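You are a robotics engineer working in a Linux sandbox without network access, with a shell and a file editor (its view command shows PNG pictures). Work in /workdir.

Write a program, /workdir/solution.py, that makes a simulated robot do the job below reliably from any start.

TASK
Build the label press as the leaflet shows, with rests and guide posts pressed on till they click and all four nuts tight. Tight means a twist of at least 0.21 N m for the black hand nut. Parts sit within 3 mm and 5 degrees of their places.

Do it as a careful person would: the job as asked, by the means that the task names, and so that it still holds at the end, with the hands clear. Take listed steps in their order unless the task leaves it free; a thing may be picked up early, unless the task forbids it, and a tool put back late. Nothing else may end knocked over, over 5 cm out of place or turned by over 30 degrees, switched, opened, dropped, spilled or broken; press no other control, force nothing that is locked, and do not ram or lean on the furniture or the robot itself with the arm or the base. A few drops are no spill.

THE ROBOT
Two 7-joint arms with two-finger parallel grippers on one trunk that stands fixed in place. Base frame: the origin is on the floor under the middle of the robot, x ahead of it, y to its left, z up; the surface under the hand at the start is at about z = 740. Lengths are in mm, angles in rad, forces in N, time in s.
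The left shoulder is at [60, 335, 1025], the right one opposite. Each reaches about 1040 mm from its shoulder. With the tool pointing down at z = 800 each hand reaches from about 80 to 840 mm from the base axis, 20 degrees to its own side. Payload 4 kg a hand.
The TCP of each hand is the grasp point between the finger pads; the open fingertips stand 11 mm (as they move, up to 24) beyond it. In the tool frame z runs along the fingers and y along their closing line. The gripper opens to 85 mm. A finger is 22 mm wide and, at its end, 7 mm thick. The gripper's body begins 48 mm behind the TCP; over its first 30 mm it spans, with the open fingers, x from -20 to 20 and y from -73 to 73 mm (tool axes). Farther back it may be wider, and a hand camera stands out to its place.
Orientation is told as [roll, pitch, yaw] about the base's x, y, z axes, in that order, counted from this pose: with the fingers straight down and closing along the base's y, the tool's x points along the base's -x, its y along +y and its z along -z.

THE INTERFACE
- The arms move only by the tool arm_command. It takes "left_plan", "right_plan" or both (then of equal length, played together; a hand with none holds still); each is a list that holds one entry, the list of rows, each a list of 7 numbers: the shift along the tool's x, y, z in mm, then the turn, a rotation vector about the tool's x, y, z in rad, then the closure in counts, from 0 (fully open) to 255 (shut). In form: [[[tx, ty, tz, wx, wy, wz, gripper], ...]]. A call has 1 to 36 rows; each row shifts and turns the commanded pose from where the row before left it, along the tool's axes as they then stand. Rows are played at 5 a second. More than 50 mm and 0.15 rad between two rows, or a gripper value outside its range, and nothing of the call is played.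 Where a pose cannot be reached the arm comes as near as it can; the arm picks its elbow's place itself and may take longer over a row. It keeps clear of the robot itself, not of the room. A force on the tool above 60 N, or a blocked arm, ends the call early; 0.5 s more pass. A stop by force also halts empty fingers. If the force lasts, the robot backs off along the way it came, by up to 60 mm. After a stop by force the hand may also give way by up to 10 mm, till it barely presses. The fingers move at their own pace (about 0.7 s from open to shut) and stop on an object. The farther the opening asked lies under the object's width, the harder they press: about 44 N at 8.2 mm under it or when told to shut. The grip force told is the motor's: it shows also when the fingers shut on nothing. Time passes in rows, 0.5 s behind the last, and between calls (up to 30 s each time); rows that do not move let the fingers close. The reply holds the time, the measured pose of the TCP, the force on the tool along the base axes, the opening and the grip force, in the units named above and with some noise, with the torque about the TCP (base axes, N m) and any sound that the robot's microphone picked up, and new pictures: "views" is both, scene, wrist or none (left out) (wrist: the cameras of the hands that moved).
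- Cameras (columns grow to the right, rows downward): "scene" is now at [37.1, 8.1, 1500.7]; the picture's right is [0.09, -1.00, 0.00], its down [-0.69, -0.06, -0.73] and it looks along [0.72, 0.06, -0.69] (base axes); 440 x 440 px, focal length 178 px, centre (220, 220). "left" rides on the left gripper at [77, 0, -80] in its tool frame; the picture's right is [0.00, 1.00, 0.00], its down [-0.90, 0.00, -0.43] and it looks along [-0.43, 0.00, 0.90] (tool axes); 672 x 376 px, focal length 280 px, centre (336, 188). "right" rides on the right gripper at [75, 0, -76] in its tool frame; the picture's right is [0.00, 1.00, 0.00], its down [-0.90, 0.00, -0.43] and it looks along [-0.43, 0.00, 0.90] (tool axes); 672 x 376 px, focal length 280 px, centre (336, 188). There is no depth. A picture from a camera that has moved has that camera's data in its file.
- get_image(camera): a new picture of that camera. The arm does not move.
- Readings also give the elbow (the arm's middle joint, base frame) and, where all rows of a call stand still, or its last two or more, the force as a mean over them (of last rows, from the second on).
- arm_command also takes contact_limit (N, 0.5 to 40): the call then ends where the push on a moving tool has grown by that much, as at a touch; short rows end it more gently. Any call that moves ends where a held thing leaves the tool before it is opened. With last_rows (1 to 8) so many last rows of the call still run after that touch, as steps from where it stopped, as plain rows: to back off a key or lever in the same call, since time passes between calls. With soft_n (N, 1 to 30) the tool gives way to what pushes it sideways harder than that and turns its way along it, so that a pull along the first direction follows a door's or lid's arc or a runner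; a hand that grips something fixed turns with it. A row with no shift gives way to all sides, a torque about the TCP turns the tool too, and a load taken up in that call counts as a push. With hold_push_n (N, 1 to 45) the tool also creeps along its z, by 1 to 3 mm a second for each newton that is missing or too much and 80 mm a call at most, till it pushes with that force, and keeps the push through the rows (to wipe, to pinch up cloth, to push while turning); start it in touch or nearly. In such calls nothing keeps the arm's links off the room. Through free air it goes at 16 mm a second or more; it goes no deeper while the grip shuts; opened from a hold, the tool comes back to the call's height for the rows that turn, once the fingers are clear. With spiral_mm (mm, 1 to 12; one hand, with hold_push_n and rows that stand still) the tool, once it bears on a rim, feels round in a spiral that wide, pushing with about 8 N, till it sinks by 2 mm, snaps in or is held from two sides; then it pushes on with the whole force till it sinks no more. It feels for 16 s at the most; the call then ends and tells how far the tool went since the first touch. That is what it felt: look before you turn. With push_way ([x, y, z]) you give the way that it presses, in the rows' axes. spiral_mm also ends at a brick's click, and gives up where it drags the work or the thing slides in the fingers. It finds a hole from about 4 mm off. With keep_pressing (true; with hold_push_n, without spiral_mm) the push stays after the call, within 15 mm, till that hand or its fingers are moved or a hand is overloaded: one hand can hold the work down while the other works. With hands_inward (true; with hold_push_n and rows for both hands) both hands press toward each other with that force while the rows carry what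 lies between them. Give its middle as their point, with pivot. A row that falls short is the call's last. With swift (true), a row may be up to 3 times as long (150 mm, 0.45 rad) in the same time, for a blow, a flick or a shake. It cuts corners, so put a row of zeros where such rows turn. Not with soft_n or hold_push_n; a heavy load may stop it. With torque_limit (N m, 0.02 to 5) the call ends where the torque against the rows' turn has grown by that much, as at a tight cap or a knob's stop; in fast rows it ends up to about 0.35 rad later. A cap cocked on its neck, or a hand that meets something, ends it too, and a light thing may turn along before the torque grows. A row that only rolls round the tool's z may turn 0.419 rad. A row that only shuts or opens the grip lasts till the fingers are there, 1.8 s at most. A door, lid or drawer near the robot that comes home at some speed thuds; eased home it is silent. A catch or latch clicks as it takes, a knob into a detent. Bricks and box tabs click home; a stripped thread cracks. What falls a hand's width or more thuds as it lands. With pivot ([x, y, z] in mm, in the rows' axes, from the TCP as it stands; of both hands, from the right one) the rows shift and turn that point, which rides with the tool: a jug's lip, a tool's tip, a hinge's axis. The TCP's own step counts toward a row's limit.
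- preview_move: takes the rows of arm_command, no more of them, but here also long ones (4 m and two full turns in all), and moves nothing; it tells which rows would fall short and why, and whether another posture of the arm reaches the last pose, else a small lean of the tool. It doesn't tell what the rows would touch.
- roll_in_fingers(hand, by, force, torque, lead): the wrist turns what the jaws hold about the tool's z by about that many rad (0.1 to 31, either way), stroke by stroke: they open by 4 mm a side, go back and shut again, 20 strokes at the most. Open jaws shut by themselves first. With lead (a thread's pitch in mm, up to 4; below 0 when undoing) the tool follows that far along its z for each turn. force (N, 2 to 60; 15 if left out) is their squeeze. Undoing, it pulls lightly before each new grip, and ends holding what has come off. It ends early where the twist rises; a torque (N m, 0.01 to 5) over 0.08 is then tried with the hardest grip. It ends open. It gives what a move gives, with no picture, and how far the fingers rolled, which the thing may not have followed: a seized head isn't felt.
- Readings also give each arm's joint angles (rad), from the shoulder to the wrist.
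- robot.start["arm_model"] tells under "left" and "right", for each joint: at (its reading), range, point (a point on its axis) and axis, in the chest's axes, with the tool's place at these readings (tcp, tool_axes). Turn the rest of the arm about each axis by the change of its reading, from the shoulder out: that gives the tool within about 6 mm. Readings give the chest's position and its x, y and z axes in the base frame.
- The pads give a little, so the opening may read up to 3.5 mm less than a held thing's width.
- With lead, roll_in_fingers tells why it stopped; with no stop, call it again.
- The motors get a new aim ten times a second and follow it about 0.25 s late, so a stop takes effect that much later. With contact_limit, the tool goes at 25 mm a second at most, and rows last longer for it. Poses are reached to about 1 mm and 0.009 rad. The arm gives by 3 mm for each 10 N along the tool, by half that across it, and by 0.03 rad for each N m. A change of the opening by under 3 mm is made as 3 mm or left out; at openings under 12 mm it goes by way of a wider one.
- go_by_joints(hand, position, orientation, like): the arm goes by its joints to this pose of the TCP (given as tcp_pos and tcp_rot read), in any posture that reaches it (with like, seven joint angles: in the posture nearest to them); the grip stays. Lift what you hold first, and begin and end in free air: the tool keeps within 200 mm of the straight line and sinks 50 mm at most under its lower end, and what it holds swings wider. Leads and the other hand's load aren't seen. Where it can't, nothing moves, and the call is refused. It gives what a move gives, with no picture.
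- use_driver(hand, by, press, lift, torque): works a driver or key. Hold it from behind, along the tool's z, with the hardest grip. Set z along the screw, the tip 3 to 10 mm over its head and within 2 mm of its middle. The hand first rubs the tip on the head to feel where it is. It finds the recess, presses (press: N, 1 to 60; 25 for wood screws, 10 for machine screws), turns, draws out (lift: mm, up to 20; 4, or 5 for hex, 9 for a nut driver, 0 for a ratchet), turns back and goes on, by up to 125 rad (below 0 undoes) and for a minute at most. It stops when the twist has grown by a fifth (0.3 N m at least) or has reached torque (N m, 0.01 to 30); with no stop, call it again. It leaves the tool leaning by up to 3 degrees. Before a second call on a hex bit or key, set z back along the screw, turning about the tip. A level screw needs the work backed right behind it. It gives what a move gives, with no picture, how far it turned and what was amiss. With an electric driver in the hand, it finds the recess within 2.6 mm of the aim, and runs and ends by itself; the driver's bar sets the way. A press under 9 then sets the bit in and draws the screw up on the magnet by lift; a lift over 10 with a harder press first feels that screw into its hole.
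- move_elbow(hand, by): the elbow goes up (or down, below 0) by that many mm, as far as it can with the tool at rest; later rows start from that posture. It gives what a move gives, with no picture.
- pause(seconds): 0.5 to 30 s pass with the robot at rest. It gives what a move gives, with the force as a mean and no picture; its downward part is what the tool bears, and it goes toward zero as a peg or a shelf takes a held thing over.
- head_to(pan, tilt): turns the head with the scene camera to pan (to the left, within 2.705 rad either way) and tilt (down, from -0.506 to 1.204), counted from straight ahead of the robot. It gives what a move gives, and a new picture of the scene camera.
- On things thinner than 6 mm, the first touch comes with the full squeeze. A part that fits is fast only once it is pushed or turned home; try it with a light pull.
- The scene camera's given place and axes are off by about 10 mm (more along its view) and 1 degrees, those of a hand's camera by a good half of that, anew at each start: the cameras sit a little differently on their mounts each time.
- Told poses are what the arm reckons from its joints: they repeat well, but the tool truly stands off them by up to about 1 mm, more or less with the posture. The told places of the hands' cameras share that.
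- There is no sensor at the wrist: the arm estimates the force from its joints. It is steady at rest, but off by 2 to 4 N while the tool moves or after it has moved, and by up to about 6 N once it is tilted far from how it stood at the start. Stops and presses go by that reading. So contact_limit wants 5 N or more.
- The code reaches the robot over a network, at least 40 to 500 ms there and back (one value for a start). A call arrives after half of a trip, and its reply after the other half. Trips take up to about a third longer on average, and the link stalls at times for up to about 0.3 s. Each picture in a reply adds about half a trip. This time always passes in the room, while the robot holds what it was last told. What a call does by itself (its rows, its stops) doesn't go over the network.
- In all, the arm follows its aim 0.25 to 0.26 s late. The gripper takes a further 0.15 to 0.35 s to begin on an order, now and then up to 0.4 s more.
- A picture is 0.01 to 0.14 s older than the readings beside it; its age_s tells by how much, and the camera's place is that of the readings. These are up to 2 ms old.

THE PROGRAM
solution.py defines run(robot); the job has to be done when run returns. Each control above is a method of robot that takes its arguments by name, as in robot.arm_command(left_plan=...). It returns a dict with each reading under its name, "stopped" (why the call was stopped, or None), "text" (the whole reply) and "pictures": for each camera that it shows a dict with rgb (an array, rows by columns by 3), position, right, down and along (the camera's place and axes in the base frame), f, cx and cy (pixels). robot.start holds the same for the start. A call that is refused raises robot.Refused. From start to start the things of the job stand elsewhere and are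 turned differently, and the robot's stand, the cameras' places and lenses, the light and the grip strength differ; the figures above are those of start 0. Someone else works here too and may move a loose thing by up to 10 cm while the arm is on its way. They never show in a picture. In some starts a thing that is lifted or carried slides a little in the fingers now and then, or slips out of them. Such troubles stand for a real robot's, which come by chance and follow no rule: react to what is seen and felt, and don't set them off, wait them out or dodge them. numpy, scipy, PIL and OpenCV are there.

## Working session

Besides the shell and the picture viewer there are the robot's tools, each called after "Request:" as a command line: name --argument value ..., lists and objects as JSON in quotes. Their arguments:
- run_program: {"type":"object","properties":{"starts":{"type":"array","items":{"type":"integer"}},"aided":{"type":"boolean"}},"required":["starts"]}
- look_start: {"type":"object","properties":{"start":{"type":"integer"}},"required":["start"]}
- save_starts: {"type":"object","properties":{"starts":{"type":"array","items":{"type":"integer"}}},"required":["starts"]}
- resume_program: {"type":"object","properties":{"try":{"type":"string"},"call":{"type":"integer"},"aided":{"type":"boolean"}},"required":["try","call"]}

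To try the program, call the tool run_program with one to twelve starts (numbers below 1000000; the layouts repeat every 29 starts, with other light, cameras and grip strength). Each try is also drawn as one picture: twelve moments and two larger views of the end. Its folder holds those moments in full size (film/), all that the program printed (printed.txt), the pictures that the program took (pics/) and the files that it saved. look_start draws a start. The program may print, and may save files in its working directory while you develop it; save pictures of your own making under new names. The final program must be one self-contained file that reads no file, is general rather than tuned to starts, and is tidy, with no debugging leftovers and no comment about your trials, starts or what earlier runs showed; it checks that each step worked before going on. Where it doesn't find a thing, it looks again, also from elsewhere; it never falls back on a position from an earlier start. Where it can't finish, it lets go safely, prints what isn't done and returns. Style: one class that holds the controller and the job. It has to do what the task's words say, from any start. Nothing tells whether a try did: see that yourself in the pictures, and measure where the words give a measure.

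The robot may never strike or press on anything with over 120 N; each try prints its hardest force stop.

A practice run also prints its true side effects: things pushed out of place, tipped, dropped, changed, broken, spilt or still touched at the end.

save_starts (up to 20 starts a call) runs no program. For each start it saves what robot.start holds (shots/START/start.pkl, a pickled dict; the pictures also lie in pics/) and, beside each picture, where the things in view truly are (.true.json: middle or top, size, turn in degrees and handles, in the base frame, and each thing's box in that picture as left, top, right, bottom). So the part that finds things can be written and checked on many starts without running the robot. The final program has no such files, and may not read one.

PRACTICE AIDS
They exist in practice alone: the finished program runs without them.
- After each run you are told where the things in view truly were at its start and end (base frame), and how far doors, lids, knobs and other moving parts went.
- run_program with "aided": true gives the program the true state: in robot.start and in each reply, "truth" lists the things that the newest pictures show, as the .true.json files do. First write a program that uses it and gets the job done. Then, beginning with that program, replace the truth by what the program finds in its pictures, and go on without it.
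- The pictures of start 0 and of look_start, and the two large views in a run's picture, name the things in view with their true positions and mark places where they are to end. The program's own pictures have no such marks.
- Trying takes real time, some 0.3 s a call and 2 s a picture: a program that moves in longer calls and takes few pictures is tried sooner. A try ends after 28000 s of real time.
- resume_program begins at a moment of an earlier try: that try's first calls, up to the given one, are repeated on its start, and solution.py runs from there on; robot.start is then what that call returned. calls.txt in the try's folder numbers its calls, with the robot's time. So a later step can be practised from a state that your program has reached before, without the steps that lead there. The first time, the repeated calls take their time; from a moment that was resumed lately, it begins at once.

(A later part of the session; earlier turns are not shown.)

Request:
run_program --starts '[0,8,13,17,20,27]'

```text
start 0: the program ran to its end; ended at 71 s after 36 calls; force stops 0; side effects: none; picture: runs/007_start0/film.png
truly, at the start (base frame, mm): press board middle [798.0, -9.0, 776.0], turned -87.0 degrees; white platen middle [570.0, 260.0, 745.0], turned -80.0 degrees; hinge bar middle [847.0, -337.0, 759.0], turned -88.0 degrees; printing screen middle [776.0, 325.0, 750.0], turned -88.0 degrees; brass strip middle [595.0, -4.0, 745.0], turned -66.0 degrees; blue bearing block middle [738.0, -208.0, 750.0], turned -88.0 degrees; yellow bearing top middle [764.0, -330.0, 747.0], turned -100.0 degrees; blue bearing block middle [751.0, -278.0, 750.0], turned -84.0 degrees; yellow bearing top middle [715.0, -399.0, 747.0], turned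 -83.0 degrees; red rubber rest middle [568.0, 344.0, 746.0], turned -73.0 degrees; red rubber rest middle [618.0, 365.0, 746.0], turned -102.0 degrees; white guide post middle [591.0, 153.0, 755.0], turned -108.0 degrees; white guide post middle [552.0, -130.0, 755.0], turned -68.0 degrees; black hand nut middle [606.0, -203.0, 748.0], turned -77.0 degrees; black hand nut middle [677.0, -271.0, 748.0], turned -92.0 degrees; black hand nut middle [685.0, -327.0, 748.0], turned -108.0 degrees
truly, at the end (base frame, mm): press board middle [798.0, -9.0, 776.0], turned -87.0 degrees; white platen middle [570.0, 260.0, 745.0], turned -80.0 degrees; hinge bar middle [847.0, -337.0, 759.0], turned -88.0 degrees; printing screen middle [776.0, 325.0, 750.0], turned -88.0 degrees; brass strip middle [595.0, -4.0, 745.0], turned -66.0 degrees; blue bearing block middle [738.0, -208.0, 750.0], turned -88.0 degrees; yellow bearing top middle [764.0, -330.0, 747.0], turned -100.0 degrees; blue bearing block middle [751.0, -278.0, 750.0], turned -84.0 degrees; yellow bearing top middle [715.0, -399.0, 747.0], turned -83.0 degrees; red rubber rest middle [568.0, 344.0, 746.0], turned -73.0 degrees; red rubber rest middle [618.0, 365.0, 746.0], turned -102.0 degrees; white guide post middle [591.0, 153.0, 755.0], turned -108.0 degrees; white guide post middle [552.0, -130.0, 755.0], turned -68.0 degrees; black hand nut middle [606.0, -203.0, 748.0], turned -77.0 degrees; black hand nut middle [677.0, -271.0, 748.0], turned -92.0 degrees; black hand nut middle [685.0, -327.0, 748.0], turned -108.0 degrees
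hd 0 err [-0.4  0.1 -0. ] F [0.5, -0.8, -0.3] T [0.05, 0.11, 0.2] op 85.1/0.0 el 1.90 
  #4 view 1 left
  #5 19.4 l 8 [776.7 331.5 926.3] hd 0 err [-0.3  0.8  0.2] F [0.5, -0.3, -0.5] T [-0.18, 0.06, 0.15] op 85.1/0.0 el 1.18 
  #6 view 2 left
  #7 22.8 l 11 [738.9   9.4 952.8] hd -15 err [0.6 0.2 1.2] F [1.4, -1.0, -1.7] T [-0.05, 0.27, 0.18] op 85.1/0.1 el 0.94 
  #8 view 3 left
  #9 26.1 l 11 [729.3  32.1 862.5] hd -70 err [0.3 0.1 0.9] F [1.9, -0.6, -1.4] T [-0.06, 0.29, -0.14] op 85.1/0.1 el 0.91 
  #10 view 4 left
  #11 30.4 l 16 [702.8 -23.4 864.7] hd 20 err [0.1 0.4 1.6] F [0.2, -2.4, 0.4] T [0.29, 0.08, 0.26] op 85.1/0.2 el 1.20 
  #12 view 5 left
  #13 33.9 l 12 [724.   34.1 858.8] hd -30 err [-0.  -0.1  1. ] F [0.8, -0.7, -0.5] T [0.07, 0.17, 0.15] op 85.1/0.2 el 0.65 
  #14 view 6 left
  #15 36.5 l 7 [733.   14.4 830.1] hd -20 err [0.2 0.2 1.7] F [1.4, -0.8, -0.1] T [0.13, 0.18, 0.11] op 85.1/0.1 el 1.28 
  #16 view 7 left
  #17 39.2 l 8 [569.1  52.7 912.5] hd -20 err [0.2 0.6 0.9] F [1.5, -1.3, -1.0] T [0.03, 0.25, 0.18] op 85.1/0.2 el 1.75 
  #18 view 8 left
  #19 42.7 l 12 [559.7 401.  949.5] hd -0 err [-0.3  1.  -0.5] F [2.1, -0.4, 0.0] T [-0.13, 0.28, 0.0] op 85.1/0.1 el 1.94 
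  #20 44.5 r 5 [ 585.3 -360.   930.4] hd 0 err [-0.4 -0.2  0.2] F [-0.3, 0.5, -1.2] T [0.04, -0.14, 0.11] op 85.1/0.0 el 1.89 
  #21 view 9 right
  #22 47.3 r 8 [ 775.5 -329.6  930.1] hd 0 err [-0.2  0.2 -0.1] F [-1.4, 0.6, 0.4] T [0.07, -0.07, -0.04] op 85.1/0.1 el 1.18 
  #23 view 10 right
  #24 50.6 r 11 [736.9  -7.8 956.8] hd 15 err [0.1 0.9 1.1] F [1.2, -0.5, -0.4] T [0.06, 0.13, 0.12] op 85.1/0.1 el 0.94 
  #25 view 11 right
  #26 54.0 r 11 [727.6 -32.4 866.1] hd 70 err [-0.2  0.4  0.4] F [-0.9, 1.0, -1.1] T [-0.12, -0.14, -0.16] op 85.1/0.0 el 0.93 
  #27 view 12 right
  #28 58.4 r 16 [700.8  25.6 867.6] hd -20 err [0.1 0.1 1.1] F [-0.3, 2.5, 0.3] T [0.07, 0.03, -0.15] op 85.1/0.1 el 1.20 
  #29 view 13 right
  #30 61.9 r 12 [723.2 -33.2 863. ] hd 30 err [-0.4  0.2  1. ] F [-1.7, 0.8, -2.2] T [-0.06, -0.35, -0.03] op 85.1/0.1 el 0.65 
  #31 view 14 right
  #32 64.5 r 7 [730.9 -13.7 834. ] hd 20 err [-0.3  0.1  1.7] F [-0.3, -0.4, 0.5] T [0.1, -0.27, 0.1] op 85.1/0.0 el 1.28 
  #33 view 15 right
  #34 67.1 r 8 [567.4 -51.4 916.5] hd 20 err [0.  0.2 0.8] F [0.6, -0.4, -0.8] T [0.07, 0.0, 0.03] op 85.1/0.0 el 1.75 
  #35 view 16 right
  #36 70.6 r 12 [ 559.4 -400.3  950.3] hd -0 err [-0.6 -0.3  0.3] F [-0.2, 1.2, -1.4] T [-0.09, -0.11, 0.09] op 85.1/0.0 el 1.93

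start 8: the program ran to its end; ended at 78 s after 36 calls; force stops 0; side effects: none; picture: runs/007_start8/film.png
truly, at the start (base frame, mm): press board middle [743.0, -21.0, 776.0], turned -89.0 degrees; white platen middle [625.0, 250.0, 745.0], turned -111.0 degrees; hinge bar middle [877.0, -336.0, 759.0], turned -109.0 degrees; printing screen middle [793.0, 322.0, 750.0], turned -81.0 degrees; brass strip middle [558.0, 16.0, 745.0], turned -104.0 degrees; blue bearing block middle [743.0, -216.0, 750.0], turned -88.0 degrees; yellow bearing top middle [726.0, -328.0, 747.0], turned -92.0 degrees; blue bearing block middle [762.0, -273.0, 750.0], turned -97.0 degrees; yellow bearing top middle [721.0, -421.0, 747.0], turned -61.0 degrees; red rubber rest middle [581.0, 346.0, 746.0], turned -80.0 degrees; red rubber rest middle [572.0, 420.0, 746.0], turned -121.0 degrees; white guide post middle [641.0, 153.0, 755.0], turned -64.0 degrees; white guide post middle [571.0, -130.0, 755.0], turned -78.0 degrees; black hand nut middle [666.0, -202.0, 748.0], turned -58.0 degrees; black hand nut middle [565.0, -179.0, 748.0], turned -88.0 degrees; black hand nut middle [597.0, -272.0, 748.0], turned -112.0 degrees
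truly, at the end (base frame, mm): press board middle [743.0, -21.0, 776.0], turned -89.0 degrees; white platen middle [625.0, 250.0, 745.0], turned -111.0 degrees; hinge bar middle [877.0, -336.0, 759.0], turned -109.0 degrees; printing screen middle [793.0, 322.0, 750.0], turned -81.0 degrees; brass strip middle [558.0, 16.0, 745.0], turned -104.0 degrees; blue bearing block middle [743.0, -216.0, 750.0], turned -88.0 degrees; yellow bearing top middle [726.0, -328.0, 747.0], turned -92.0 degrees; blue bearing block middle [762.0, -273.0, 750.0], turned -97.0 degrees; yellow bearing top middle [721.0, -421.0, 747.0], turned -61.0 degrees; red rubber rest middle [581.0, 346.0, 746.0], turned -80.0 degrees; white guide post middle [641.0, 153.0, 755.0], turned -64.0 degrees; white guide post middle [571.0, -130.0, 755.0], turned -78.0 degrees; black hand nut middle [666.0, -202.0, 748.0], turned -58.0 degrees; black hand nut middle [565.0, -179.0, 748.0], turned -88.0 degrees; black hand nut middle [597.0, -272.0, 748.0], turned -112.0 degrees; black hand nut middle [659.0, -309.0, 748.0], turned -92.0 degrees
925.1] hd 0 err [-0.   0.1 -0.6] F [-0.2, 1.7, 1.8] T [-0.46, 0.07, -0.03] op 85.3/0.1 el 1.90 
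  #4 view 1 left
  #5 21.1 l 8 [776.3 329.6 924.5] hd 0 err [-0.5 -0.6 -1.2] F [0.0, 1.3, 2.4] T [-0.06, 0.07, -0.05] op 85.3/0.1 el 1.18 
  #6 view 2 left
  #7 24.8 l 11 [736.3   7.8 949.3] hd -15 err [-1.7 -0.9 -1.9] F [1.8, 1.6, 1.3] T [0.05, 0.21, -0.18] op 85.3/0.0 el 0.96 
  #8 view 3 left
  #9 28.5 l 11 [727.5  31.7 859.8] hd -70 err [-1.  -0.2 -1.4] F [1.2, -2.1, 0.1] T [0.12, 0.09, -0.19] op 85.3/0.1 el 0.92 
  #10 view 4 left
  #11 33.1 l 16 [701.3 -25.3 861.4] hd 20 err [-1.7 -1.  -1.2] F [1.2, 2.1, 1.9] T [-0.13, 0.08, -0.26] op 85.3/0.0 el 1.20 
  #12 view 5 left
  #13 37.1 l 12 [721.9  34.1 855. ] hd -30 err [-1.6  0.3 -2.4] F [1.8, -1.1, 1.8] T [0.11, 0.12, 0.03] op 85.3/0.1 el 0.66 
  #14 view 6 left
  #15 39.9 l 7 [731.5  13.2 826.8] hd -20 err [-1.1 -0.5 -1.1] F [0.4, 0.8, 1.4] T [-0.19, 0.3, -0.09] op 85.3/0.1 el 1.29 
  #16 view 7 left
  #17 43.0 l 8 [567.3  51.3 909.3] hd -20 err [-1.2 -0.3 -1.9] F [2.7, 0.8, 0.7] T [0.06, 0.44, -0.09] op 85.3/0.0 el 1.76 
  #18 view 8 left
  #19 46.9 l 12 [559.8 400.1 949. ] hd -0 err [-0.2  0.1 -1. ] F [1.5, -1.5, 0.6] T [0.38, 0.31, 0.19] op 85.3/0.0 el 1.94 
  #20 48.8 r 5 [ 586.8 -359.4  927.7] hd 0 err [0.7 0.2 0.6] F [0.5, -1.4, 1.5] T [0.05, 0.25, 0.06] op 85.3/0.2 el 1.90 
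  #21 view 9 right
  #22 51.8 r 8 [ 776.2 -328.5  928.2] hd 0 err [0.1 1.1 1.1] F [0.8, -0.3, -0.3] T [0.18, 0.41, 0.0] op 85.3/0.2 el 1.19 
  #23 view 10 right
  #24 55.5 r 11 [735.8  -7.5 954.2] hd 15 err [-1.3  0.9  1.6] F [1.0, 0.1, 0.0] T [-0.03, 0.34, 0.13] op 85.3/0.0 el 0.96 
  #25 view 11 right
  #26 59.3 r 11 [727.1 -32.  863.3] hd 70 err [-0.6  0.4  0.7] F [1.6, 1.1, 1.2] T [-0.28, 0.26, 0.24] op 85.3/0.0 el 0.94 
  #27 view 12 right
  #28 63.9 r 16 [701.   26.2 865. ] hd -20 err [-1.   1.   1.3] F [0.9, 0.4, 0.5] T [0.04, 0.18, 0.05] op 85.3/0.0 el 1.20 
  #29 view 13 right
  #30 67.8 r 12 [722.6 -33.3 860.1] hd 30 err [-0.5  0.2  1.1] F [2.8, 0.0, 1.7] T [-0.14, 0.69, 0.08] op 85.3/0.0 el 0.66 
  #31 view 14 right
  #32 70.8 r 7 [730.9 -12.9 830.5] hd 20 err [-0.8  0.6  1.2] F [1.7, 0.3, 1.5] T [-0.01, 0.45, 0.2] op 85.3/0.1 el 1.30 
  #33 view 15 right
  #34 73.9 r 8 [566.8 -51.6 913.4] hd 20 err [-0.9 -0.3  0.8] F [1.6, 0.9, 1.6] T [-0.2, 0.24, -0.09] op 85.3/0.1 el 1.76 
  #35 view 16 right
  #36 77.9 r 12 [ 560.1 -400.7  949.8] hd 0 err [ 0.1 -0.7 -0.2] F [1.5, -0.5, 0.9] T [0.02, 0.46, 0.11] op 85.3/0.0 el 1.94

start 13: the program ran to its end; ended at 62 s after 36 calls; force stops 0; side effects: none; picture: runs/007_start13/film.png
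truly, at the start (base frame, mm): press board middle [756.0, -17.0, 776.0], turned -88.0 degrees; white platen middle [576.0, 227.0, 745.0], turned -100.0 degrees; hinge bar middle [886.0, -324.0, 759.0], turned -67.0 degrees; printing screen middle [780.0, 291.0, 750.0], turned -98.0 degrees; brass strip middle [568.0, 6.0, 745.0], turned -98.0 degrees; blue bearing block middle [725.0, -195.0, 750.0], turned -72.0 degrees; yellow bearing top middle [739.0, -332.0, 747.0], turned -81.0 degrees; blue bearing block middle [718.0, -279.0, 750.0], turned -96.0 degrees; yellow bearing top middle [760.0, -394.0, 747.0], turned -88.0 degrees; red rubber rest middle [544.0, 311.0, 746.0], turned -79.0 degrees; red rubber rest middle [627.0, 429.0, 746.0], turned -128.0 degrees; white guide post middle [603.0, 129.0, 755.0], turned -85.0 degrees; white guide post middle [599.0, -136.0, 755.0], turned -74.0 degrees; black hand nut middle [627.0, -214.0, 748.0], turned -109.0 degrees; black hand nut middle [559.0, -189.0, 748.0], turned -83.0 degrees; black hand nut middle [563.0, -334.0, 748.0], turned -87.0 degrees
truly, at the end (base frame, mm): press board middle [756.0, -17.0, 776.0], turned -88.0 degrees; white platen middle [576.0, 227.0, 745.0], turned -100.0 degrees; hinge bar middle [886.0, -324.0, 759.0], turned -67.0 degrees; printing screen middle [780.0, 291.0, 750.0], turned -98.0 degrees; brass strip middle [568.0, 6.0, 745.0], turned -98.0 degrees; blue bearing block middle [725.0, -195.0, 750.0], turned -72.0 degrees; yellow bearing top middle [739.0, -332.0, 747.0], turned -81.0 degrees; blue bearing block middle [718.0, -279.0, 750.0], turned -96.0 degrees; yellow bearing top middle [760.0, -394.0, 747.0], turned -88.0 degrees; red rubber rest middle [544.0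, 311.0, 746.0], turned -79.0 degrees; white guide post middle [603.0, 129.0, 755.0], turned -85.0 degrees; white guide post middle [599.0, -136.0, 755.0], turned -74.0 degrees; black hand nut middle [627.0, -214.0, 748.0], turned -109.0 degrees; black hand nut middle [559.0, -189.0, 748.0], turned -83.0 degrees; black hand nut middle [563.0, -334.0, 748.0], turned -87.0 degrees; black hand nut middle [572.0, -399.0, 748.0], turned -52.0 degrees
 F [-0.4, 0.3, -2.5] T [0.06, -0.06, -0.05] op 85.3/0.1 el 1.90 
  #4 view 1 left
  #5 17.8 l 8 [776.4 330.5 924. ] hd 0 err [ 0.4  0.1 -1.4] F [-1.0, -0.7, -1.6] T [0.1, -0.17, -0.02] op 85.3/0.0 el 1.19 
  #6 view 2 left
  #7 20.6 l 11 [738.8   8.8 949.6] hd -15 err [ 1.5 -0.4 -1.3] F [-0.7, 0.5, -1.3] T [-0.04, -0.02, -0.02] op 85.3/0.1 el 0.94 
  #8 view 3 left
  #9 23.5 l 11 [729.5  32.6 859.9] hd -70 err [ 1.1 -0.2 -1. ] F [0.1, -2.2, -1.6] T [0.14, -0.1, 0.05] op 85.3/0.0 el 0.92 
  #10 view 4 left
  #11 27.4 l 16 [703.5 -24.7 861.6] hd 20 err [ 1.3 -0.4 -0.5] F [1.7, 1.4, -1.3] T [0.13, 0.02, -0.15] op 85.3/0.1 el 1.19 
  #12 view 5 left
  #13 30.4 l 12 [724.2  34.8 856.9] hd -30 err [ 1.3  0.3 -0.4] F [-1.2, -1.5, -0.3] T [0.22, -0.07, 0.03] op 85.3/0.0 el 0.66 
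  #14 view 6 left
  #15 32.4 l 7 [733.7  14.5 827.1] hd -20 err [ 1.8  0.3 -0.5] F [-1.1, -0.7, -3.9] T [0.03, -0.36, 0.03] op 85.3/0.1 el 1.28 
  #16 view 7 left
  #17 34.7 l 8 [569.2  51.7 909.8] hd -20 err [ 1.4 -0.4 -1.1] F [1.8, -1.4, -2.4] T [0.21, 0.02, -0.01] op 85.3/0.2 el 1.75 
  #18 view 8 left
  #19 37.7 l 12 [560.3 399.6 949.6] hd 0 err [ 0.3 -0.4 -0.4] F [0.7, -1.7, -3.2] T [0.22, -0.14, -0.01] op 85.3/0.0 el 1.93 
  #20 39.3 r 5 [ 586.  -359.6  927. ] hd 0 err [ 0.2  0.4 -0.4] F [0.7, -0.5, 0.7] T [0.0, 0.08, 0.06] op 85.3/0.1 el 1.90 
  #21 view 9 right
  #22 41.6 r 8 [ 776.2 -329.2  928.2] hd 0 err [0.4 0.8 0.8] F [0.2, 0.9, -0.5] T [-0.11, 0.04, -0.04] op 85.3/0.0 el 1.19 
  #23 view 10 right
  #24 44.4 r 11 [737.   -7.7 953.1] hd 15 err [0.  1.1 0.2] F [-0.2, -0.1, 0.0] T [-0.03, -0.02, 0.05] op 85.3/0.0 el 0.95 
  #25 view 11 right
  #26 47.3 r 11 [728.9 -32.5 863.1] hd 70 err [0.8 0.4 0.2] F [-0.3, 1.6, -0.3] T [-0.38, 0.08, 0.07] op 85.3/0.0 el 0.92 
  #27 view 12 right
  #28 51.1 r 16 [701.5  26.  863.4] hd -20 err [-0.   1.1 -0.6] F [-0.1, -0.2, -1.2] T [-0.07, -0.1, -0.28] op 85.3/0.0 el 1.19 
  #29 view 13 right
  #30 54.2 r 12 [723.4 -33.7 858.8] hd 30 err [ 0.2  0.4 -0.6] F [-0.4, 2.5, -0.2] T [-0.47, -0.1, 0.04] op 85.3/0.0 el 0.67 
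  #31 view 14 right
  #32 56.2 r 7 [731.9 -13.7 829.7] hd 20 err [0.3 0.4 0.1] F [0.0, 0.4, -0.9] T [-0.14, -0.05, -0.15] op 85.3/0.0 el 1.29 
  #33 view 15 right
  #34 58.5 r 8 [567.2 -51.4 912.5] hd 20 err [-0.4  0.4 -0.4] F [-0.3, 1.3, -0.1] T [-0.14, 0.02, -0.03] op 85.3/0.0 el 1.76 
  #35 view 16 right
  #36 61.5 r 12 [ 560.4 -400.1  949.9] hd 0 err [ 0.4 -0.1 -0.1] F [-0.9, 0.5, -0.8] T [0.0, -0.16, -0.1] op 85.3/0.1 el 1.94

start 17: the program ran to its end; ended at 66 s after 36 calls; force stops 0; side effects: none; picture: runs/007_start17/film.png
truly, at the start (base frame, mm): press board middle [735.0, -22.0, 776.0], turned -90.0 degrees; white platen middle [597.0, 250.0, 745.0], turned -81.0 degrees; hinge bar middle [873.0, -308.0, 759.0], turned -75.0 degrees; printing screen middle [792.0, 307.0, 750.0], turned -90.0 degrees; brass strip middle [545.0, 17.0, 745.0], turned -86.0 degrees; blue bearing block middle [727.0, -198.0, 750.0], turned -82.0 degrees; yellow bearing top middle [720.0, -332.0, 747.0], turned -85.0 degrees; blue bearing block middle [758.0, -268.0, 750.0], turned -114.0 degrees; yellow bearing top middle [727.0, -394.0, 747.0], turned -76.0 degrees; red rubber rest middle [594.0, 371.0, 746.0], turned -123.0 degrees; red rubber rest middle [761.0, 447.0, 746.0], turned -82.0 degrees; white guide post middle [556.0, 161.0, 755.0], turned -60.0 degrees; white guide post middle [661.0, -204.0, 755.0], turned -115.0 degrees; black hand nut middle [598.0, -193.0, 748.0], turned -103.0 degrees; black hand nut middle [654.0, -275.0, 748.0], turned -94.0 degrees; black hand nut middle [582.0, -289.0, 748.0], turned -74.0 degrees
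truly, at the end (base frame, mm): press board middle [735.0, -22.0, 776.0], turned -90.0 degrees; white platen middle [597.0, 250.0, 745.0], turned -81.0 degrees; hinge bar middle [873.0, -308.0, 759.0], turned -75.0 degrees; printing screen middle [792.0, 307.0, 750.0], turned -90.0 degrees; brass strip middle [545.0, 17.0, 745.0], turned -86.0 degrees; blue bearing block middle [727.0, -198.0, 750.0], turned -82.0 degrees; yellow bearing top middle [720.0, -332.0, 747.0], turned -85.0 degrees; blue bearing block middle [758.0, -268.0, 750.0], turned -114.0 degrees; yellow bearing top middle [727.0, -394.0, 747.0], turned -76.0 degrees; red rubber rest middle [594.0, 371.0, 746.0], turned -123.0 degrees; white guide post middle [661.0, -204.0, 755.0], turned -115.0 degrees; black hand nut middle [598.0, -193.0, 748.0], turned -103.0 degrees; black hand nut middle [654.0, -275.0, 748.0], turned -94.0 degrees; black hand nut middle [582.0, -289.0, 748.0], turned -74.0 degrees; black hand nut middle [612.0, -378.0, 748.0], turned -103.0 degrees
hd 0 err [ 0.4 -0.3  0.3] F [0.4, 0.2, 0.8] T [-0.13, 0.18, 0.09] op 85.2/0.1 el 1.90 
  #4 view 1 left
  #5 18.2 l 8 [775.9 329.8 925.8] hd 0 err [0.4 0.2 0.5] F [0.1, -0.1, 1.2] T [0.02, 0.14, 0.11] op 85.2/0.1 el 1.19 
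  #6 view 2 left
  #7 21.4 l 11 [737.7   8.6 951.5] hd -15 err [1.1 0.  0.7] F [0.9, -1.2, 0.8] T [0.19, 0.15, 0.15] op 85.2/0.1 el 0.95 
  #8 view 3 left
  #9 24.5 l 11 [728.7  33.3 861.8] hd -70 err [0.9 0.3 1. ] F [0.1, 1.4, 1.0] T [-0.08, 0.07, 0.08] op 85.2/0.0 el 0.93 
  #10 view 4 left
  #11 28.6 l 16 [703.6 -25.3 862.8] hd 20 err [ 1.5 -0.3  0.9] F [-0.3, 0.3, 0.0] T [-0.03, 0.03, 0.18] op 85.2/0.1 el 1.19 
  #12 view 5 left
  #13 31.9 l 12 [723.4  33.9 859. ] hd -30 err [ 1.1 -0.3  1.6] F [1.1, -0.4, -0.8] T [0.13, 0.2, 0.07] op 85.2/0.0 el 0.67 
  #14 view 6 left
  #15 34.2 l 7 [733.3  13.9 828.8] hd -20 err [1.8 0.1 1.4] F [-0.4, 0.2, 1.5] T [0.05, -0.05, 0.14] op 85.2/0.1 el 1.29 
  #16 view 7 left
  #17 36.7 l 8 [568.3  50.9 911.6] hd -20 err [ 1.1 -0.7  0.8] F [0.6, 0.7, 0.5] T [-0.09, 0.21, 0.2] op 85.2/0.1 el 1.76 
  #18 view 8 left
  #19 40.0 l 12 [560.7 399.8 950.2] hd 0 err [ 0.7 -0.2  0.2] F [1.1, -0.3, 0.0] T [0.13, 0.1, 0.13] op 85.2/0.1 el 1.94 
  #20 41.7 r 5 [ 584.9 -360.5  925.9] hd 0 err [-0.5  0.3 -0.2] F [-1.4, 0.3, 1.1] T [-0.15, -0.16, 0.19] op 85.2/0.0 el 1.90 
  #21 view 9 right
  #22 44.2 r 8 [ 774.7 -330.3  925.3] hd 0 err [-0.7  0.5 -0.8] F [-1.0, 1.0, 0.6] T [-0.17, -0.17, 0.01] op 85.2/0.0 el 1.19 
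  #23 view 10 right
  #24 47.3 r 11 [736.8  -8.9 951. ] hd 15 err [ 0.   0.8 -0.6] F [-0.5, 0.3, 0.6] T [-0.27, -0.09, 0.24] op 85.2/0.0 el 0.95 
  #25 view 11 right
  #26 50.4 r 11 [729.1 -33.3 861.1] hd 70 err [ 0.5  0.  -0.6] F [-0.4, 1.6, 1.2] T [-0.44, 0.09, -0.01] op 85.2/0.0 el 0.92 
  #27 view 12 right
  #28 54.5 r 16 [701.5  24.7 862.7] hd -20 err [0.  0.5 0.1] F [-0.1, 0.5, 0.4] T [-0.15, 0.08, 0.12] op 85.2/0.1 el 1.20 
  #29 view 13 right
  #30 57.8 r 12 [722.9 -34.4 857.5] hd 30 err [-0.   0.4 -0.7] F [-1.1, 1.9, 0.4] T [-0.23, -0.23, -0.02] op 85.2/0.1 el 0.65 
  #31 view 14 right
  #32 60.1 r 7 [731.4 -14.  828.3] hd 20 err [-0.2  0.6 -0. ] F [0.1, 1.0, 1.3] T [-0.26, 0.11, -0.04] op 85.2/0.1 el 1.28 
  #33 view 15 right
  #34 62.7 r 8 [567.3 -52.  911.8] hd 20 err [-0.2  0.6  0.2] F [-0.5, 0.4, -0.4] T [-0.18, -0.06, 0.08] op 85.2/0.0 el 1.75 
  #35 view 16 right
  #36 66.0 r 12 [ 559.9 -399.7  949.6] hd -0 err [-0.1  0.3 -0.4] F [-1.8, 1.2, 0.1] T [-0.22, -0.15, -0.05] op 85.2/0.1 el 1.94

start 20: the program ran to its end; ended at 65 s after 36 calls; force stops 0; side effects: none; picture: runs/007_start20/film.png
truly, at the start (base frame, mm): press board middle [792.0, 20.0, 776.0], turned -88.0 degrees; white platen middle [596.0, 222.0, 745.0], turned -69.0 degrees; hinge bar middle [853.0, -273.0, 759.0], turned -96.0 degrees; printing screen middle [795.0, 318.0, 750.0], turned -73.0 degrees; brass strip middle [547.0, 19.0, 745.0], turned -88.0 degrees; blue bearing block middle [747.0, -178.0, 750.0], turned -70.0 degrees; yellow bearing top middle [720.0, -322.0, 747.0], turned -106.0 degrees; blue bearing block middle [756.0, -244.0, 750.0], turned -98.0 degrees; yellow bearing top middle [743.0, -382.0, 747.0], turned -94.0 degrees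; red rubber rest middle [584.0, 311.0, 746.0], turned -66.0 degrees; red rubber rest middle [628.0, 379.0, 746.0], turned -125.0 degrees; white guide post middle [570.0, 137.0, 755.0], turned -77.0 degrees; white guide post middle [630.0, -5.0, 755.0], turned -63.0 degrees; black hand nut middle [645.0, -170.0, 748.0], turned -79.0 degrees; black hand nut middle [628.0, -259.0, 748.0], turned -90.0 degrees; black hand nut middle [560.0, -301.0, 748.0], turned -111.0 degrees
truly, at the end (base frame, mm): press board middle [792.0, 20.0, 776.0], turned -88.0 degrees; white platen middle [596.0, 222.0, 745.0], turned -69.0 degrees; hinge bar middle [853.0, -273.0, 759.0], turned -96.0 degrees; printing screen middle [795.0, 318.0, 750.0], turned -73.0 degrees; brass strip middle [547.0, 19.0, 745.0], turned -88.0 degrees; blue bearing block middle [747.0, -178.0, 750.0], turned -70.0 degrees; yellow bearing top middle [720.0, -322.0, 747.0], turned -106.0 degrees; blue bearing block middle [756.0, -244.0, 750.0], turned -98.0 degrees; yellow bearing top middle [743.0, -382.0, 747.0], turned -94.0 degrees; red rubber rest middle [584.0, 311.0, 746.0], turned -66.0 degrees; white guide post middle [570.0, 137.0, 755.0], turned -77.0 degrees; white guide post middle [630.0, -5.0, 755.0], turned -63.0 degrees; black hand nut middle [645.0, -170.0, 748.0], turned -79.0 degrees; black hand nut middle [628.0, -259.0, 748.0], turned -90.0 degrees; black hand nut middle [560.0, -301.0, 748.0], turned -111.0 degrees; black hand nut middle [584.0, -375.0, 748.0], turned -62.0 degrees
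-0.2 -0.3 -0.7] F [0.2, -0.8, 1.4] T [0.11, 0.15, 0.0] op 85.1/0.0 el 1.90 
  #4 view 1 left
  #5 18.7 l 8 [775.7 328.8 925.3] hd -0 err [-1.3 -1.4 -0.6] F [0.4, -1.4, 0.7] T [0.08, 0.23, 0.05] op 85.1/0.0 el 1.19 
  #6 view 2 left
  #7 21.7 l 11 [737.5   7.1 951. ] hd -15 err [-0.7 -1.6 -0.4] F [1.1, 0.4, 0.5] T [-0.01, 0.28, -0.08] op 85.1/0.0 el 0.95 
  #8 view 3 left
  #9 24.7 l 11 [728.3  31.1 861.2] hd -70 err [-0.4 -0.8 -0.2] F [1.5, -1.3, 2.5] T [0.34, 0.26, -0.14] op 85.1/0.1 el 0.93 
  #10 view 4 left
  #11 28.7 l 16 [702.5 -25.5 863.2] hd 20 err [-0.5 -1.4  0.3] F [2.5, -1.6, 1.5] T [0.09, 0.51, 0.27] op 85.1/0.1 el 1.20 
  #12 view 5 left
  #13 32.0 l 12 [723.1  33.7 857.3] hd -30 err [-0.7 -0.2 -0.2] F [2.0, -0.5, -0.1] T [0.02, 0.29, -0.09] op 85.1/0.1 el 0.65 
  #14 view 6 left
  #15 34.2 l 7 [732.1  13.5 828.1] hd -20 err [-0.7 -0.4 -0.1] F [2.4, -0.9, 1.4] T [0.17, 0.51, -0.13] op 85.1/0.1 el 1.29 
  #16 view 7 left
  #17 36.6 l 8 [567.7  51.3 910.8] hd -20 err [-1.  -0.3 -0.6] F [2.3, 0.3, 1.2] T [0.05, 0.28, -0.13] op 85.1/0.0 el 1.76 
  #18 view 8 left
  #19 39.8 l 12 [559.4 399.4 948.9] hd -0 err [-0.6 -0.6 -1.1] F [0.0, -1.8, 0.5] T [0.19, 0.09, 0.05] op 85.1/0.0 el 1.94 
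  #20 41.4 r 5 [ 586.7 -359.9  925.6] hd 0 err [ 0.6 -0.1 -0. ] F [0.2, -3.7, 1.1] T [0.42, 0.01, 0.28] op 85.1/0.0 el 1.90 
  #21 view 9 right
  #22 43.8 r 8 [ 776.3 -329.7  924.6] hd 0 err [ 0.2  0.1 -1. ] F [-1.8, -1.9, 0.8] T [0.23, -0.16, 0.14] op 85.1/0.0 el 1.18 
  #23 view 10 right
  #24 46.8 r 11 [738.   -7.9 949.5] hd 15 err [ 0.8  0.7 -1.6] F [1.2, -2.7, 1.7] T [0.22, 0.16, 0.13] op 85.1/0.0 el 0.95 
  #25 view 11 right
  #26 49.9 r 11 [728.8 -32.4 860.1] hd 70 err [ 0.8  0.1 -1. ] F [0.8, -0.6, 0.0] T [0.01, 0.04, -0.05] op 85.1/0.1 el 0.93 
  #27 view 12 right
  #28 53.9 r 16 [702.4  25.3 861.2] hd -20 err [-0.1  0.6 -1.2] F [0.0, -1.5, 3.4] T [0.12, 0.34, 0.21] op 85.1/0.0 el 1.20 
  #29 view 13 right
  #30 57.0 r 12 [722.9 -34.  855.9] hd 30 err [ 0.  -0.1 -1.6] F [1.6, -1.3, 0.1] T [0.21, 0.17, -0.07] op 85.1/0.1 el 0.66 
  #31 view 14 right
  #32 59.2 r 7 [732.4 -14.1 826.9] hd 20 err [ 0.4 -0.4 -1. ] F [0.8, -2.1, 0.7] T [0.14, 0.12, 0.17] op 85.1/0.1 el 1.29 
  #33 view 15 right
  #34 61.6 r 8 [568.1 -51.6 909.4] hd 20 err [ 0.3 -0.  -1.7] F [0.8, -0.5, 0.7] T [-0.09, 0.02, -0.01] op 85.1/0.0 el 1.75 
  #35 view 16 right
  #36 64.8 r 12 [ 559.8 -400.2  950. ] hd -0 err [-0.2 -0.2  0. ] F [-1.3, -1.4, 1.1] T [0.12, -0.03, 0.07] op 85.1/0.1 el 1.94

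start 27: the program ran to its end; ended at 68 s after 36 calls; force stops 0; side effects: none; picture: runs/007_start27/film.png
truly, at the start (base frame, mm): press board middle [799.0, 24.0, 776.0], turned -92.0 degrees; white platen middle [580.0, 227.0, 745.0], turned -77.0 degrees; hinge bar middle [885.0, -329.0, 759.0], turned -95.0 degrees; printing screen middle [780.0, 322.0, 750.0], turned -95.0 degrees; brass strip middle [569.0, 6.0, 745.0], turned -103.0 degrees; blue bearing block middle [771.0, -151.0, 750.0], turned -97.0 degrees; yellow bearing top middle [767.0, -315.0, 747.0], turned -113.0 degrees; blue bearing block middle [753.0, -233.0, 750.0], turned -59.0 degrees; yellow bearing top middle [719.0, -371.0, 747.0], turned -103.0 degrees; red rubber rest middle [644.0, 251.0, 746.0], turned -98.0 degrees; red rubber rest middle [611.0, 419.0, 746.0], turned -68.0 degrees; white guide post middle [635.0, 27.0, 755.0], turned -107.0 degrees; white guide post middle [690.0, -244.0, 755.0], turned -123.0 degrees; black hand nut middle [566.0, -189.0, 748.0], turned -99.0 degrees; black hand nut middle [682.0, -169.0, 748.0], turned -87.0 degrees; black hand nut middle [618.0, -211.0, 748.0], turned -77.0 degrees
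truly, at the end (base frame, mm): press board middle [799.0, 24.0, 776.0], turned -92.0 degrees; white platen middle [580.0, 227.0, 745.0], turned -77.0 degrees; hinge bar middle [885.0, -329.0, 759.0], turned -95.0 degrees; printing screen middle [780.0, 322.0, 750.0], turned -95.0 degrees; brass strip middle [569.0, 6.0, 745.0], turned -103.0 degrees; blue bearing block middle [771.0, -151.0, 750.0], turned -97.0 degrees; yellow bearing top middle [767.0, -315.0, 747.0], turned -113.0 degrees; blue bearing block middle [753.0, -233.0, 750.0], turned -59.0 degrees; yellow bearing top middle [719.0, -371.0, 747.0], turned -103.0 degrees; red rubber rest middle [644.0, 251.0, 746.0], turned -98.0 degrees; white guide post middle [635.0, 27.0, 755.0], turned -107.0 degrees; white guide post middle [690.0, -244.0, 755.0], turned -123.0 degrees; black hand nut middle [566.0, -189.0, 748.0], turned -99.0 degrees; black hand nut middle [682.0, -169.0, 748.0], turned -87.0 degrees; black hand nut middle [618.0, -211.0, 748.0], turned -77.0 degrees; black hand nut middle [684.0, -301.0, 748.0], turned -103.0 degrees
-0.18, -0.2, -0.09] op 85.2/0.1 el 1.90 
  #4 view 1 left
  #5 19.5 l 8 [776.3 329.  925.4] hd 0 err [ 0.3 -1.3  0.4] F [0.0, 1.7, -1.0] T [-0.21, -0.02, -0.01] op 85.2/0.1 el 1.18 
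  #6 view 2 left
  #7 22.6 l 11 [736.2   7.6 951.9] hd -15 err [-1.  -1.5  1.4] F [-0.2, 1.4, 0.6] T [-0.19, -0.04, 0.04] op 85.2/0.1 el 0.96 
  #8 view 3 left
  #9 25.8 l 11 [727.9  31.5 861.6] hd -70 err [-0.5 -1.3  1.1] F [-0.3, 0.0, 1.0] T [-0.08, -0.18, 0.29] op 85.2/0.0 el 0.93 
  #10 view 4 left
  #11 29.9 l 16 [701.9 -25.5 863.8] hd 20 err [-0.5 -1.2  2.1] F [1.2, 1.7, -1.0] T [-0.29, -0.15, -0.07] op 85.2/0.0 el 1.20 
  #12 view 5 left
  #13 33.3 l 12 [722.1  33.9 858.8] hd -30 err [-0.7 -0.6  1.8] F [-0.4, -0.3, -0.3] T [0.07, 0.02, 0.01] op 85.2/0.1 el 0.67 
  #14 view 6 left
  #15 35.6 l 7 [731.7  12.8 829.3] hd -20 err [-0.2 -1.3  2.1] F [-1.9, 1.1, -1.0] T [-0.22, -0.47, 0.18] op 85.2/0.0 el 1.28 
  #16 view 7 left
  #17 38.2 l 8 [566.9  51.3 912.1] hd -20 err [-0.9 -0.7  1.6] F [0.6, 1.3, -0.6] T [-0.39, -0.05, -0.13] op 85.2/0.0 el 1.76 
  #18 view 8 left
  #19 41.6 l 12 [560.  400.  950.5] hd -0 err [0.  0.  0.5] F [-0.6, -0.1, -1.3] T [-0.09, -0.25, -0.07] op 85.2/0.2 el 1.94 
  #20 43.3 r 5 [ 586.3 -360.   926. ] hd 0 err [-0.4  0.   0.1] F [-1.0, 1.5, -1.3] T [-0.18, -0.24, -0.25] op 85.2/0.1 el 1.90 
  #21 view 9 right
  #22 45.8 r 8 [ 775.9 -329.1  926.1] hd 0 err [-0.8  0.9  0.2] F [-1.5, 1.2, -0.9] T [-0.2, -0.24, -0.04] op 85.2/0.1 el 1.19 
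  #23 view 10 right
  #24 48.9 r 11 [736.3  -7.8 950.9] hd 15 err [-1.5  0.8 -0.5] F [-4.0, -0.1, 0.3] T [-0.04, -0.49, -0.24] op 85.2/0.1 el 0.96 
  #25 view 11 right
  #26 52.1 r 11 [726.7 -31.3 860.6] hd 70 err [-1.6  0.9 -0.8] F [-1.8, -0.9, -0.1] T [0.12, -0.4, -0.2] op 85.2/0.0 el 0.94 
  #27 view 12 right
  #28 56.2 r 16 [700.6  25.5 862.4] hd -20 err [-2.1  1.  -0.4] F [-0.8, 2.1, -1.5] T [-0.12, -0.35, -0.17] op 85.2/0.1 el 1.21 
  #29 view 13 right
  #30 59.6 r 12 [721.7 -33.  857.7] hd 30 err [-1.7  0.9 -0. ] F [-1.5, 0.9, -1.4] T [-0.2, -0.09, -0.1] op 85.2/0.0 el 0.68 
  #31 view 14 right
  #32 61.9 r 7 [731.3 -12.6 828.5] hd 20 err [-1.   1.2  0.3] F [-1.2, -0.4, -1.3] T [0.21, -0.25, -0.17] op 85.2/0.1 el 1.29 
  #33 view 15 right
  #34 64.5 r 8 [567.  -51.3 910.3] hd 20 err [-1.3  0.3 -1.1] F [-2.7, 0.0, -1.1] T [0.19, -0.33, -0.17] op 85.2/0.0 el 1.76 
  #35 view 16 right
  #36 67.8 r 12 [ 559.1 -399.3  950.2] hd 0 err [-0.9  0.7  0.2] F [-1.8, 0.4, -1.9] T [-0.07, -0.19, -0.08] op 85.2/0.0 el 1.94
```

```bash
cd /workdir; ls runs; ls runs/*start8/pics | head -30; cat runs/*start8/printed.txt | cut -c1-200
```

```text
002_start1
004_start0
005_start0
006_start0
007_start0
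007_start13
007_start17
007_start20
007_start27
007_start8
000_left.json
000_left.png
000_right.json
000_right.png
000_scene.json
000_scene.png
006_left.json
006_left.png
008_left.json
008_left.png
011_left.json
011_left.png
014_left.json
014_left.png
016_left.json
016_left.png
019_left.json
019_left.png
022_left.json
022_left.png
024_left.json
024_left.png
028_right.json
028_right.png
030_right.json
030_right.png
033_right.json
033_right.png
036_right.json
036_right.png
  #1 7.5 l go_by_joints [560.2 400.  950.3] hd 0 err [ 47.7 218.7 -68.6] F [0.7, 0.2, 1.6] T [0.06, 0.19, 0.06] op 85.3/0.0 el 1.93 
  #2 16.1 r go_by_joints [ 559.8 -399.8  949.8] hd -0 err [ 253.4  176.4 -114.3] F [1.8, 0.1, 0.3] T [-0.16, 0.36, 0.03] op 85.3/0.1 el 1.92 
[-0.265, 0.316, -0.094, 1.925, -0.108, 0.475, 0.265]
[-0.265, 0.316, -0.098, 1.922, -0.094, 0.482, 0.251]
  #3 18.0 l 5 [586.8 360.3 925.1] hd 0 err [-0.   0.1 -0.6] F [-0.2, 1.7, 1.8] T [-0.46, 0.07, -0.03] op 85.3/0.1 el 1.90 
  #4 view 1 left
  #5 21.1 l 8 [776.3 329.6 924.5] hd 0 err [-0.5 -0.6 -1.2] F [0.0, 1.3, 2.4] T [-0.06, 0.07, -0.05] op 85.3/0.1 el 1.18 
  #6 view 2 left
  #7 24.8 l 11 [736.3   7.8 949.3] hd -15 err [-1.7 -0.9 -1.9] F [1.8, 1.6, 1.3] T [0.05, 0.21, -0.18] op 85.3/0.0 el 0.96 
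  #8 view 3 left
  #9 28.5 l 11 [727.5  31.7 859.8] hd -70 err [-1.  -0.2 -1.4] F [1.2, -2.1, 0.1] T [0.12, 0.09, -0.19] op 85.3/0.1 el 0.92 
  #10 view 4 left
  #11 33.1 l 16 [701.3 -25.3 861.4] hd 20 err [-1.7 -1.  -1.2] F [1.2, 2.1, 1.9] T [-0.13, 0.08, -0.26] op 85.3/0.0 el 1.20 
  #12 view 5 left
  #13 37.1 l 12 [721.9  34.1 855. ] hd -30 err [-1.6  0.3 -2.4] F [1.8, -1.1, 1.8] T [0.11, 0.12, 0.03] op 85.3/0.1 el 0.66 
  #14 view 6 left
  #15 39.9 l 7 [731.5  13.2 826.8] hd -20 err [-1.1 -0.5 -1.1] F [0.4, 0.8, 1.4] T [-0.19, 0.3, -0.09] op 85.3/0.1 el 1.29 
  #16 view 7 left
  #17 43.0 l 8 [567.3  51.3 909.3] hd -20 err [-1.2 -0.3 -1.9] F [2.7, 0.8, 0.7] T [0.06, 0.44, -0.09] op 85.3/0.0 el 1.76 
  #18 view 8 left
  #19 46.9 l 12 [559.8 400.1 949. ] hd -0 err [-0.2  0.1 -1. ] F [1.5, -1.5, 0.6] T [0.38, 0.31, 0.19] op 85.3/0.0 el 1.94 
  #20 48.8 r 5 [ 586.8 -359.4  927.7] hd 0 err [0.7 0.2 0.6] F [0.5, -1.4, 1.5] T [0.05, 0.25, 0.06] op 85.3/0.2 el 1.90 
  #21 view 9 right
  #22 51.8 r 8 [ 776.2 -328.5  928.2] hd 0 err [0.1 1.1 1.1] F [0.8, -0.3, -0.3] T [0.18, 0.41, 0.0] op 85.3/0.2 el 1.19 
  #23 view 10 right
  #24 55.5 r 11 [735.8  -7.5 954.2] hd 15 err [-1.3  0.9  1.6] F [1.0, 0.1, 0.0] T [-0.03, 0.34, 0.13] op 85.3/0.0 el 0.96 
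  #25 view 11 right
  #26 59.3 r 11 [727.1 -32.  863.3] hd 70 err [-0.6  0.4  0.7] F [1.6, 1.1, 1.2] T [-0.28, 0.26, 0.24] op 85.3/0.0 el 0.94 
  #27 view 12 right
  #28 63.9 r 16 [701.   26.2 865. ] hd -20 err [-1.   1.   1.3] F [0.9, 0.4, 0.5] T [0.04, 0.18, 0.05] op 85.3/0.0 el 1.20 
  #29 view 13 right
  #30 67.8 r 12 [722.6 -33.3 860.1] hd 30 err [-0.5  0.2  1.1] F [2.8, 0.0, 1.7] T [-0.14, 0.69, 0.08] op 85.3/0.0 el 0.66 
  #31 view 14 right
  #32 70.8 r 7 [730.9 -12.9 830.5] hd 20 err [-0.8  0.6  1.2] F [1.7, 0.3, 1.5] T [-0.01, 0.45, 0.2] op 85.3/0.1 el 1.30 
  #33 view 15 right
  #34 73.9 r 8 [566.8 -51.6 913.4] hd 20 err [-0.9 -0.3  0.8] F [1.6, 0.9, 1.6] T [-0.2, 0.24, -0.09] op 85.3/0.1 el 1.76 
  #35 view 16 right
  #36 77.9 r 12 [ 560.1 -400.7  949.8] hd 0 err [ 0.1 -0.7 -0.2] F [1.5, -0.5, 0.9] T [0.02, 0.46, 0.11] op 85.3/0.0 el 1.94 
```

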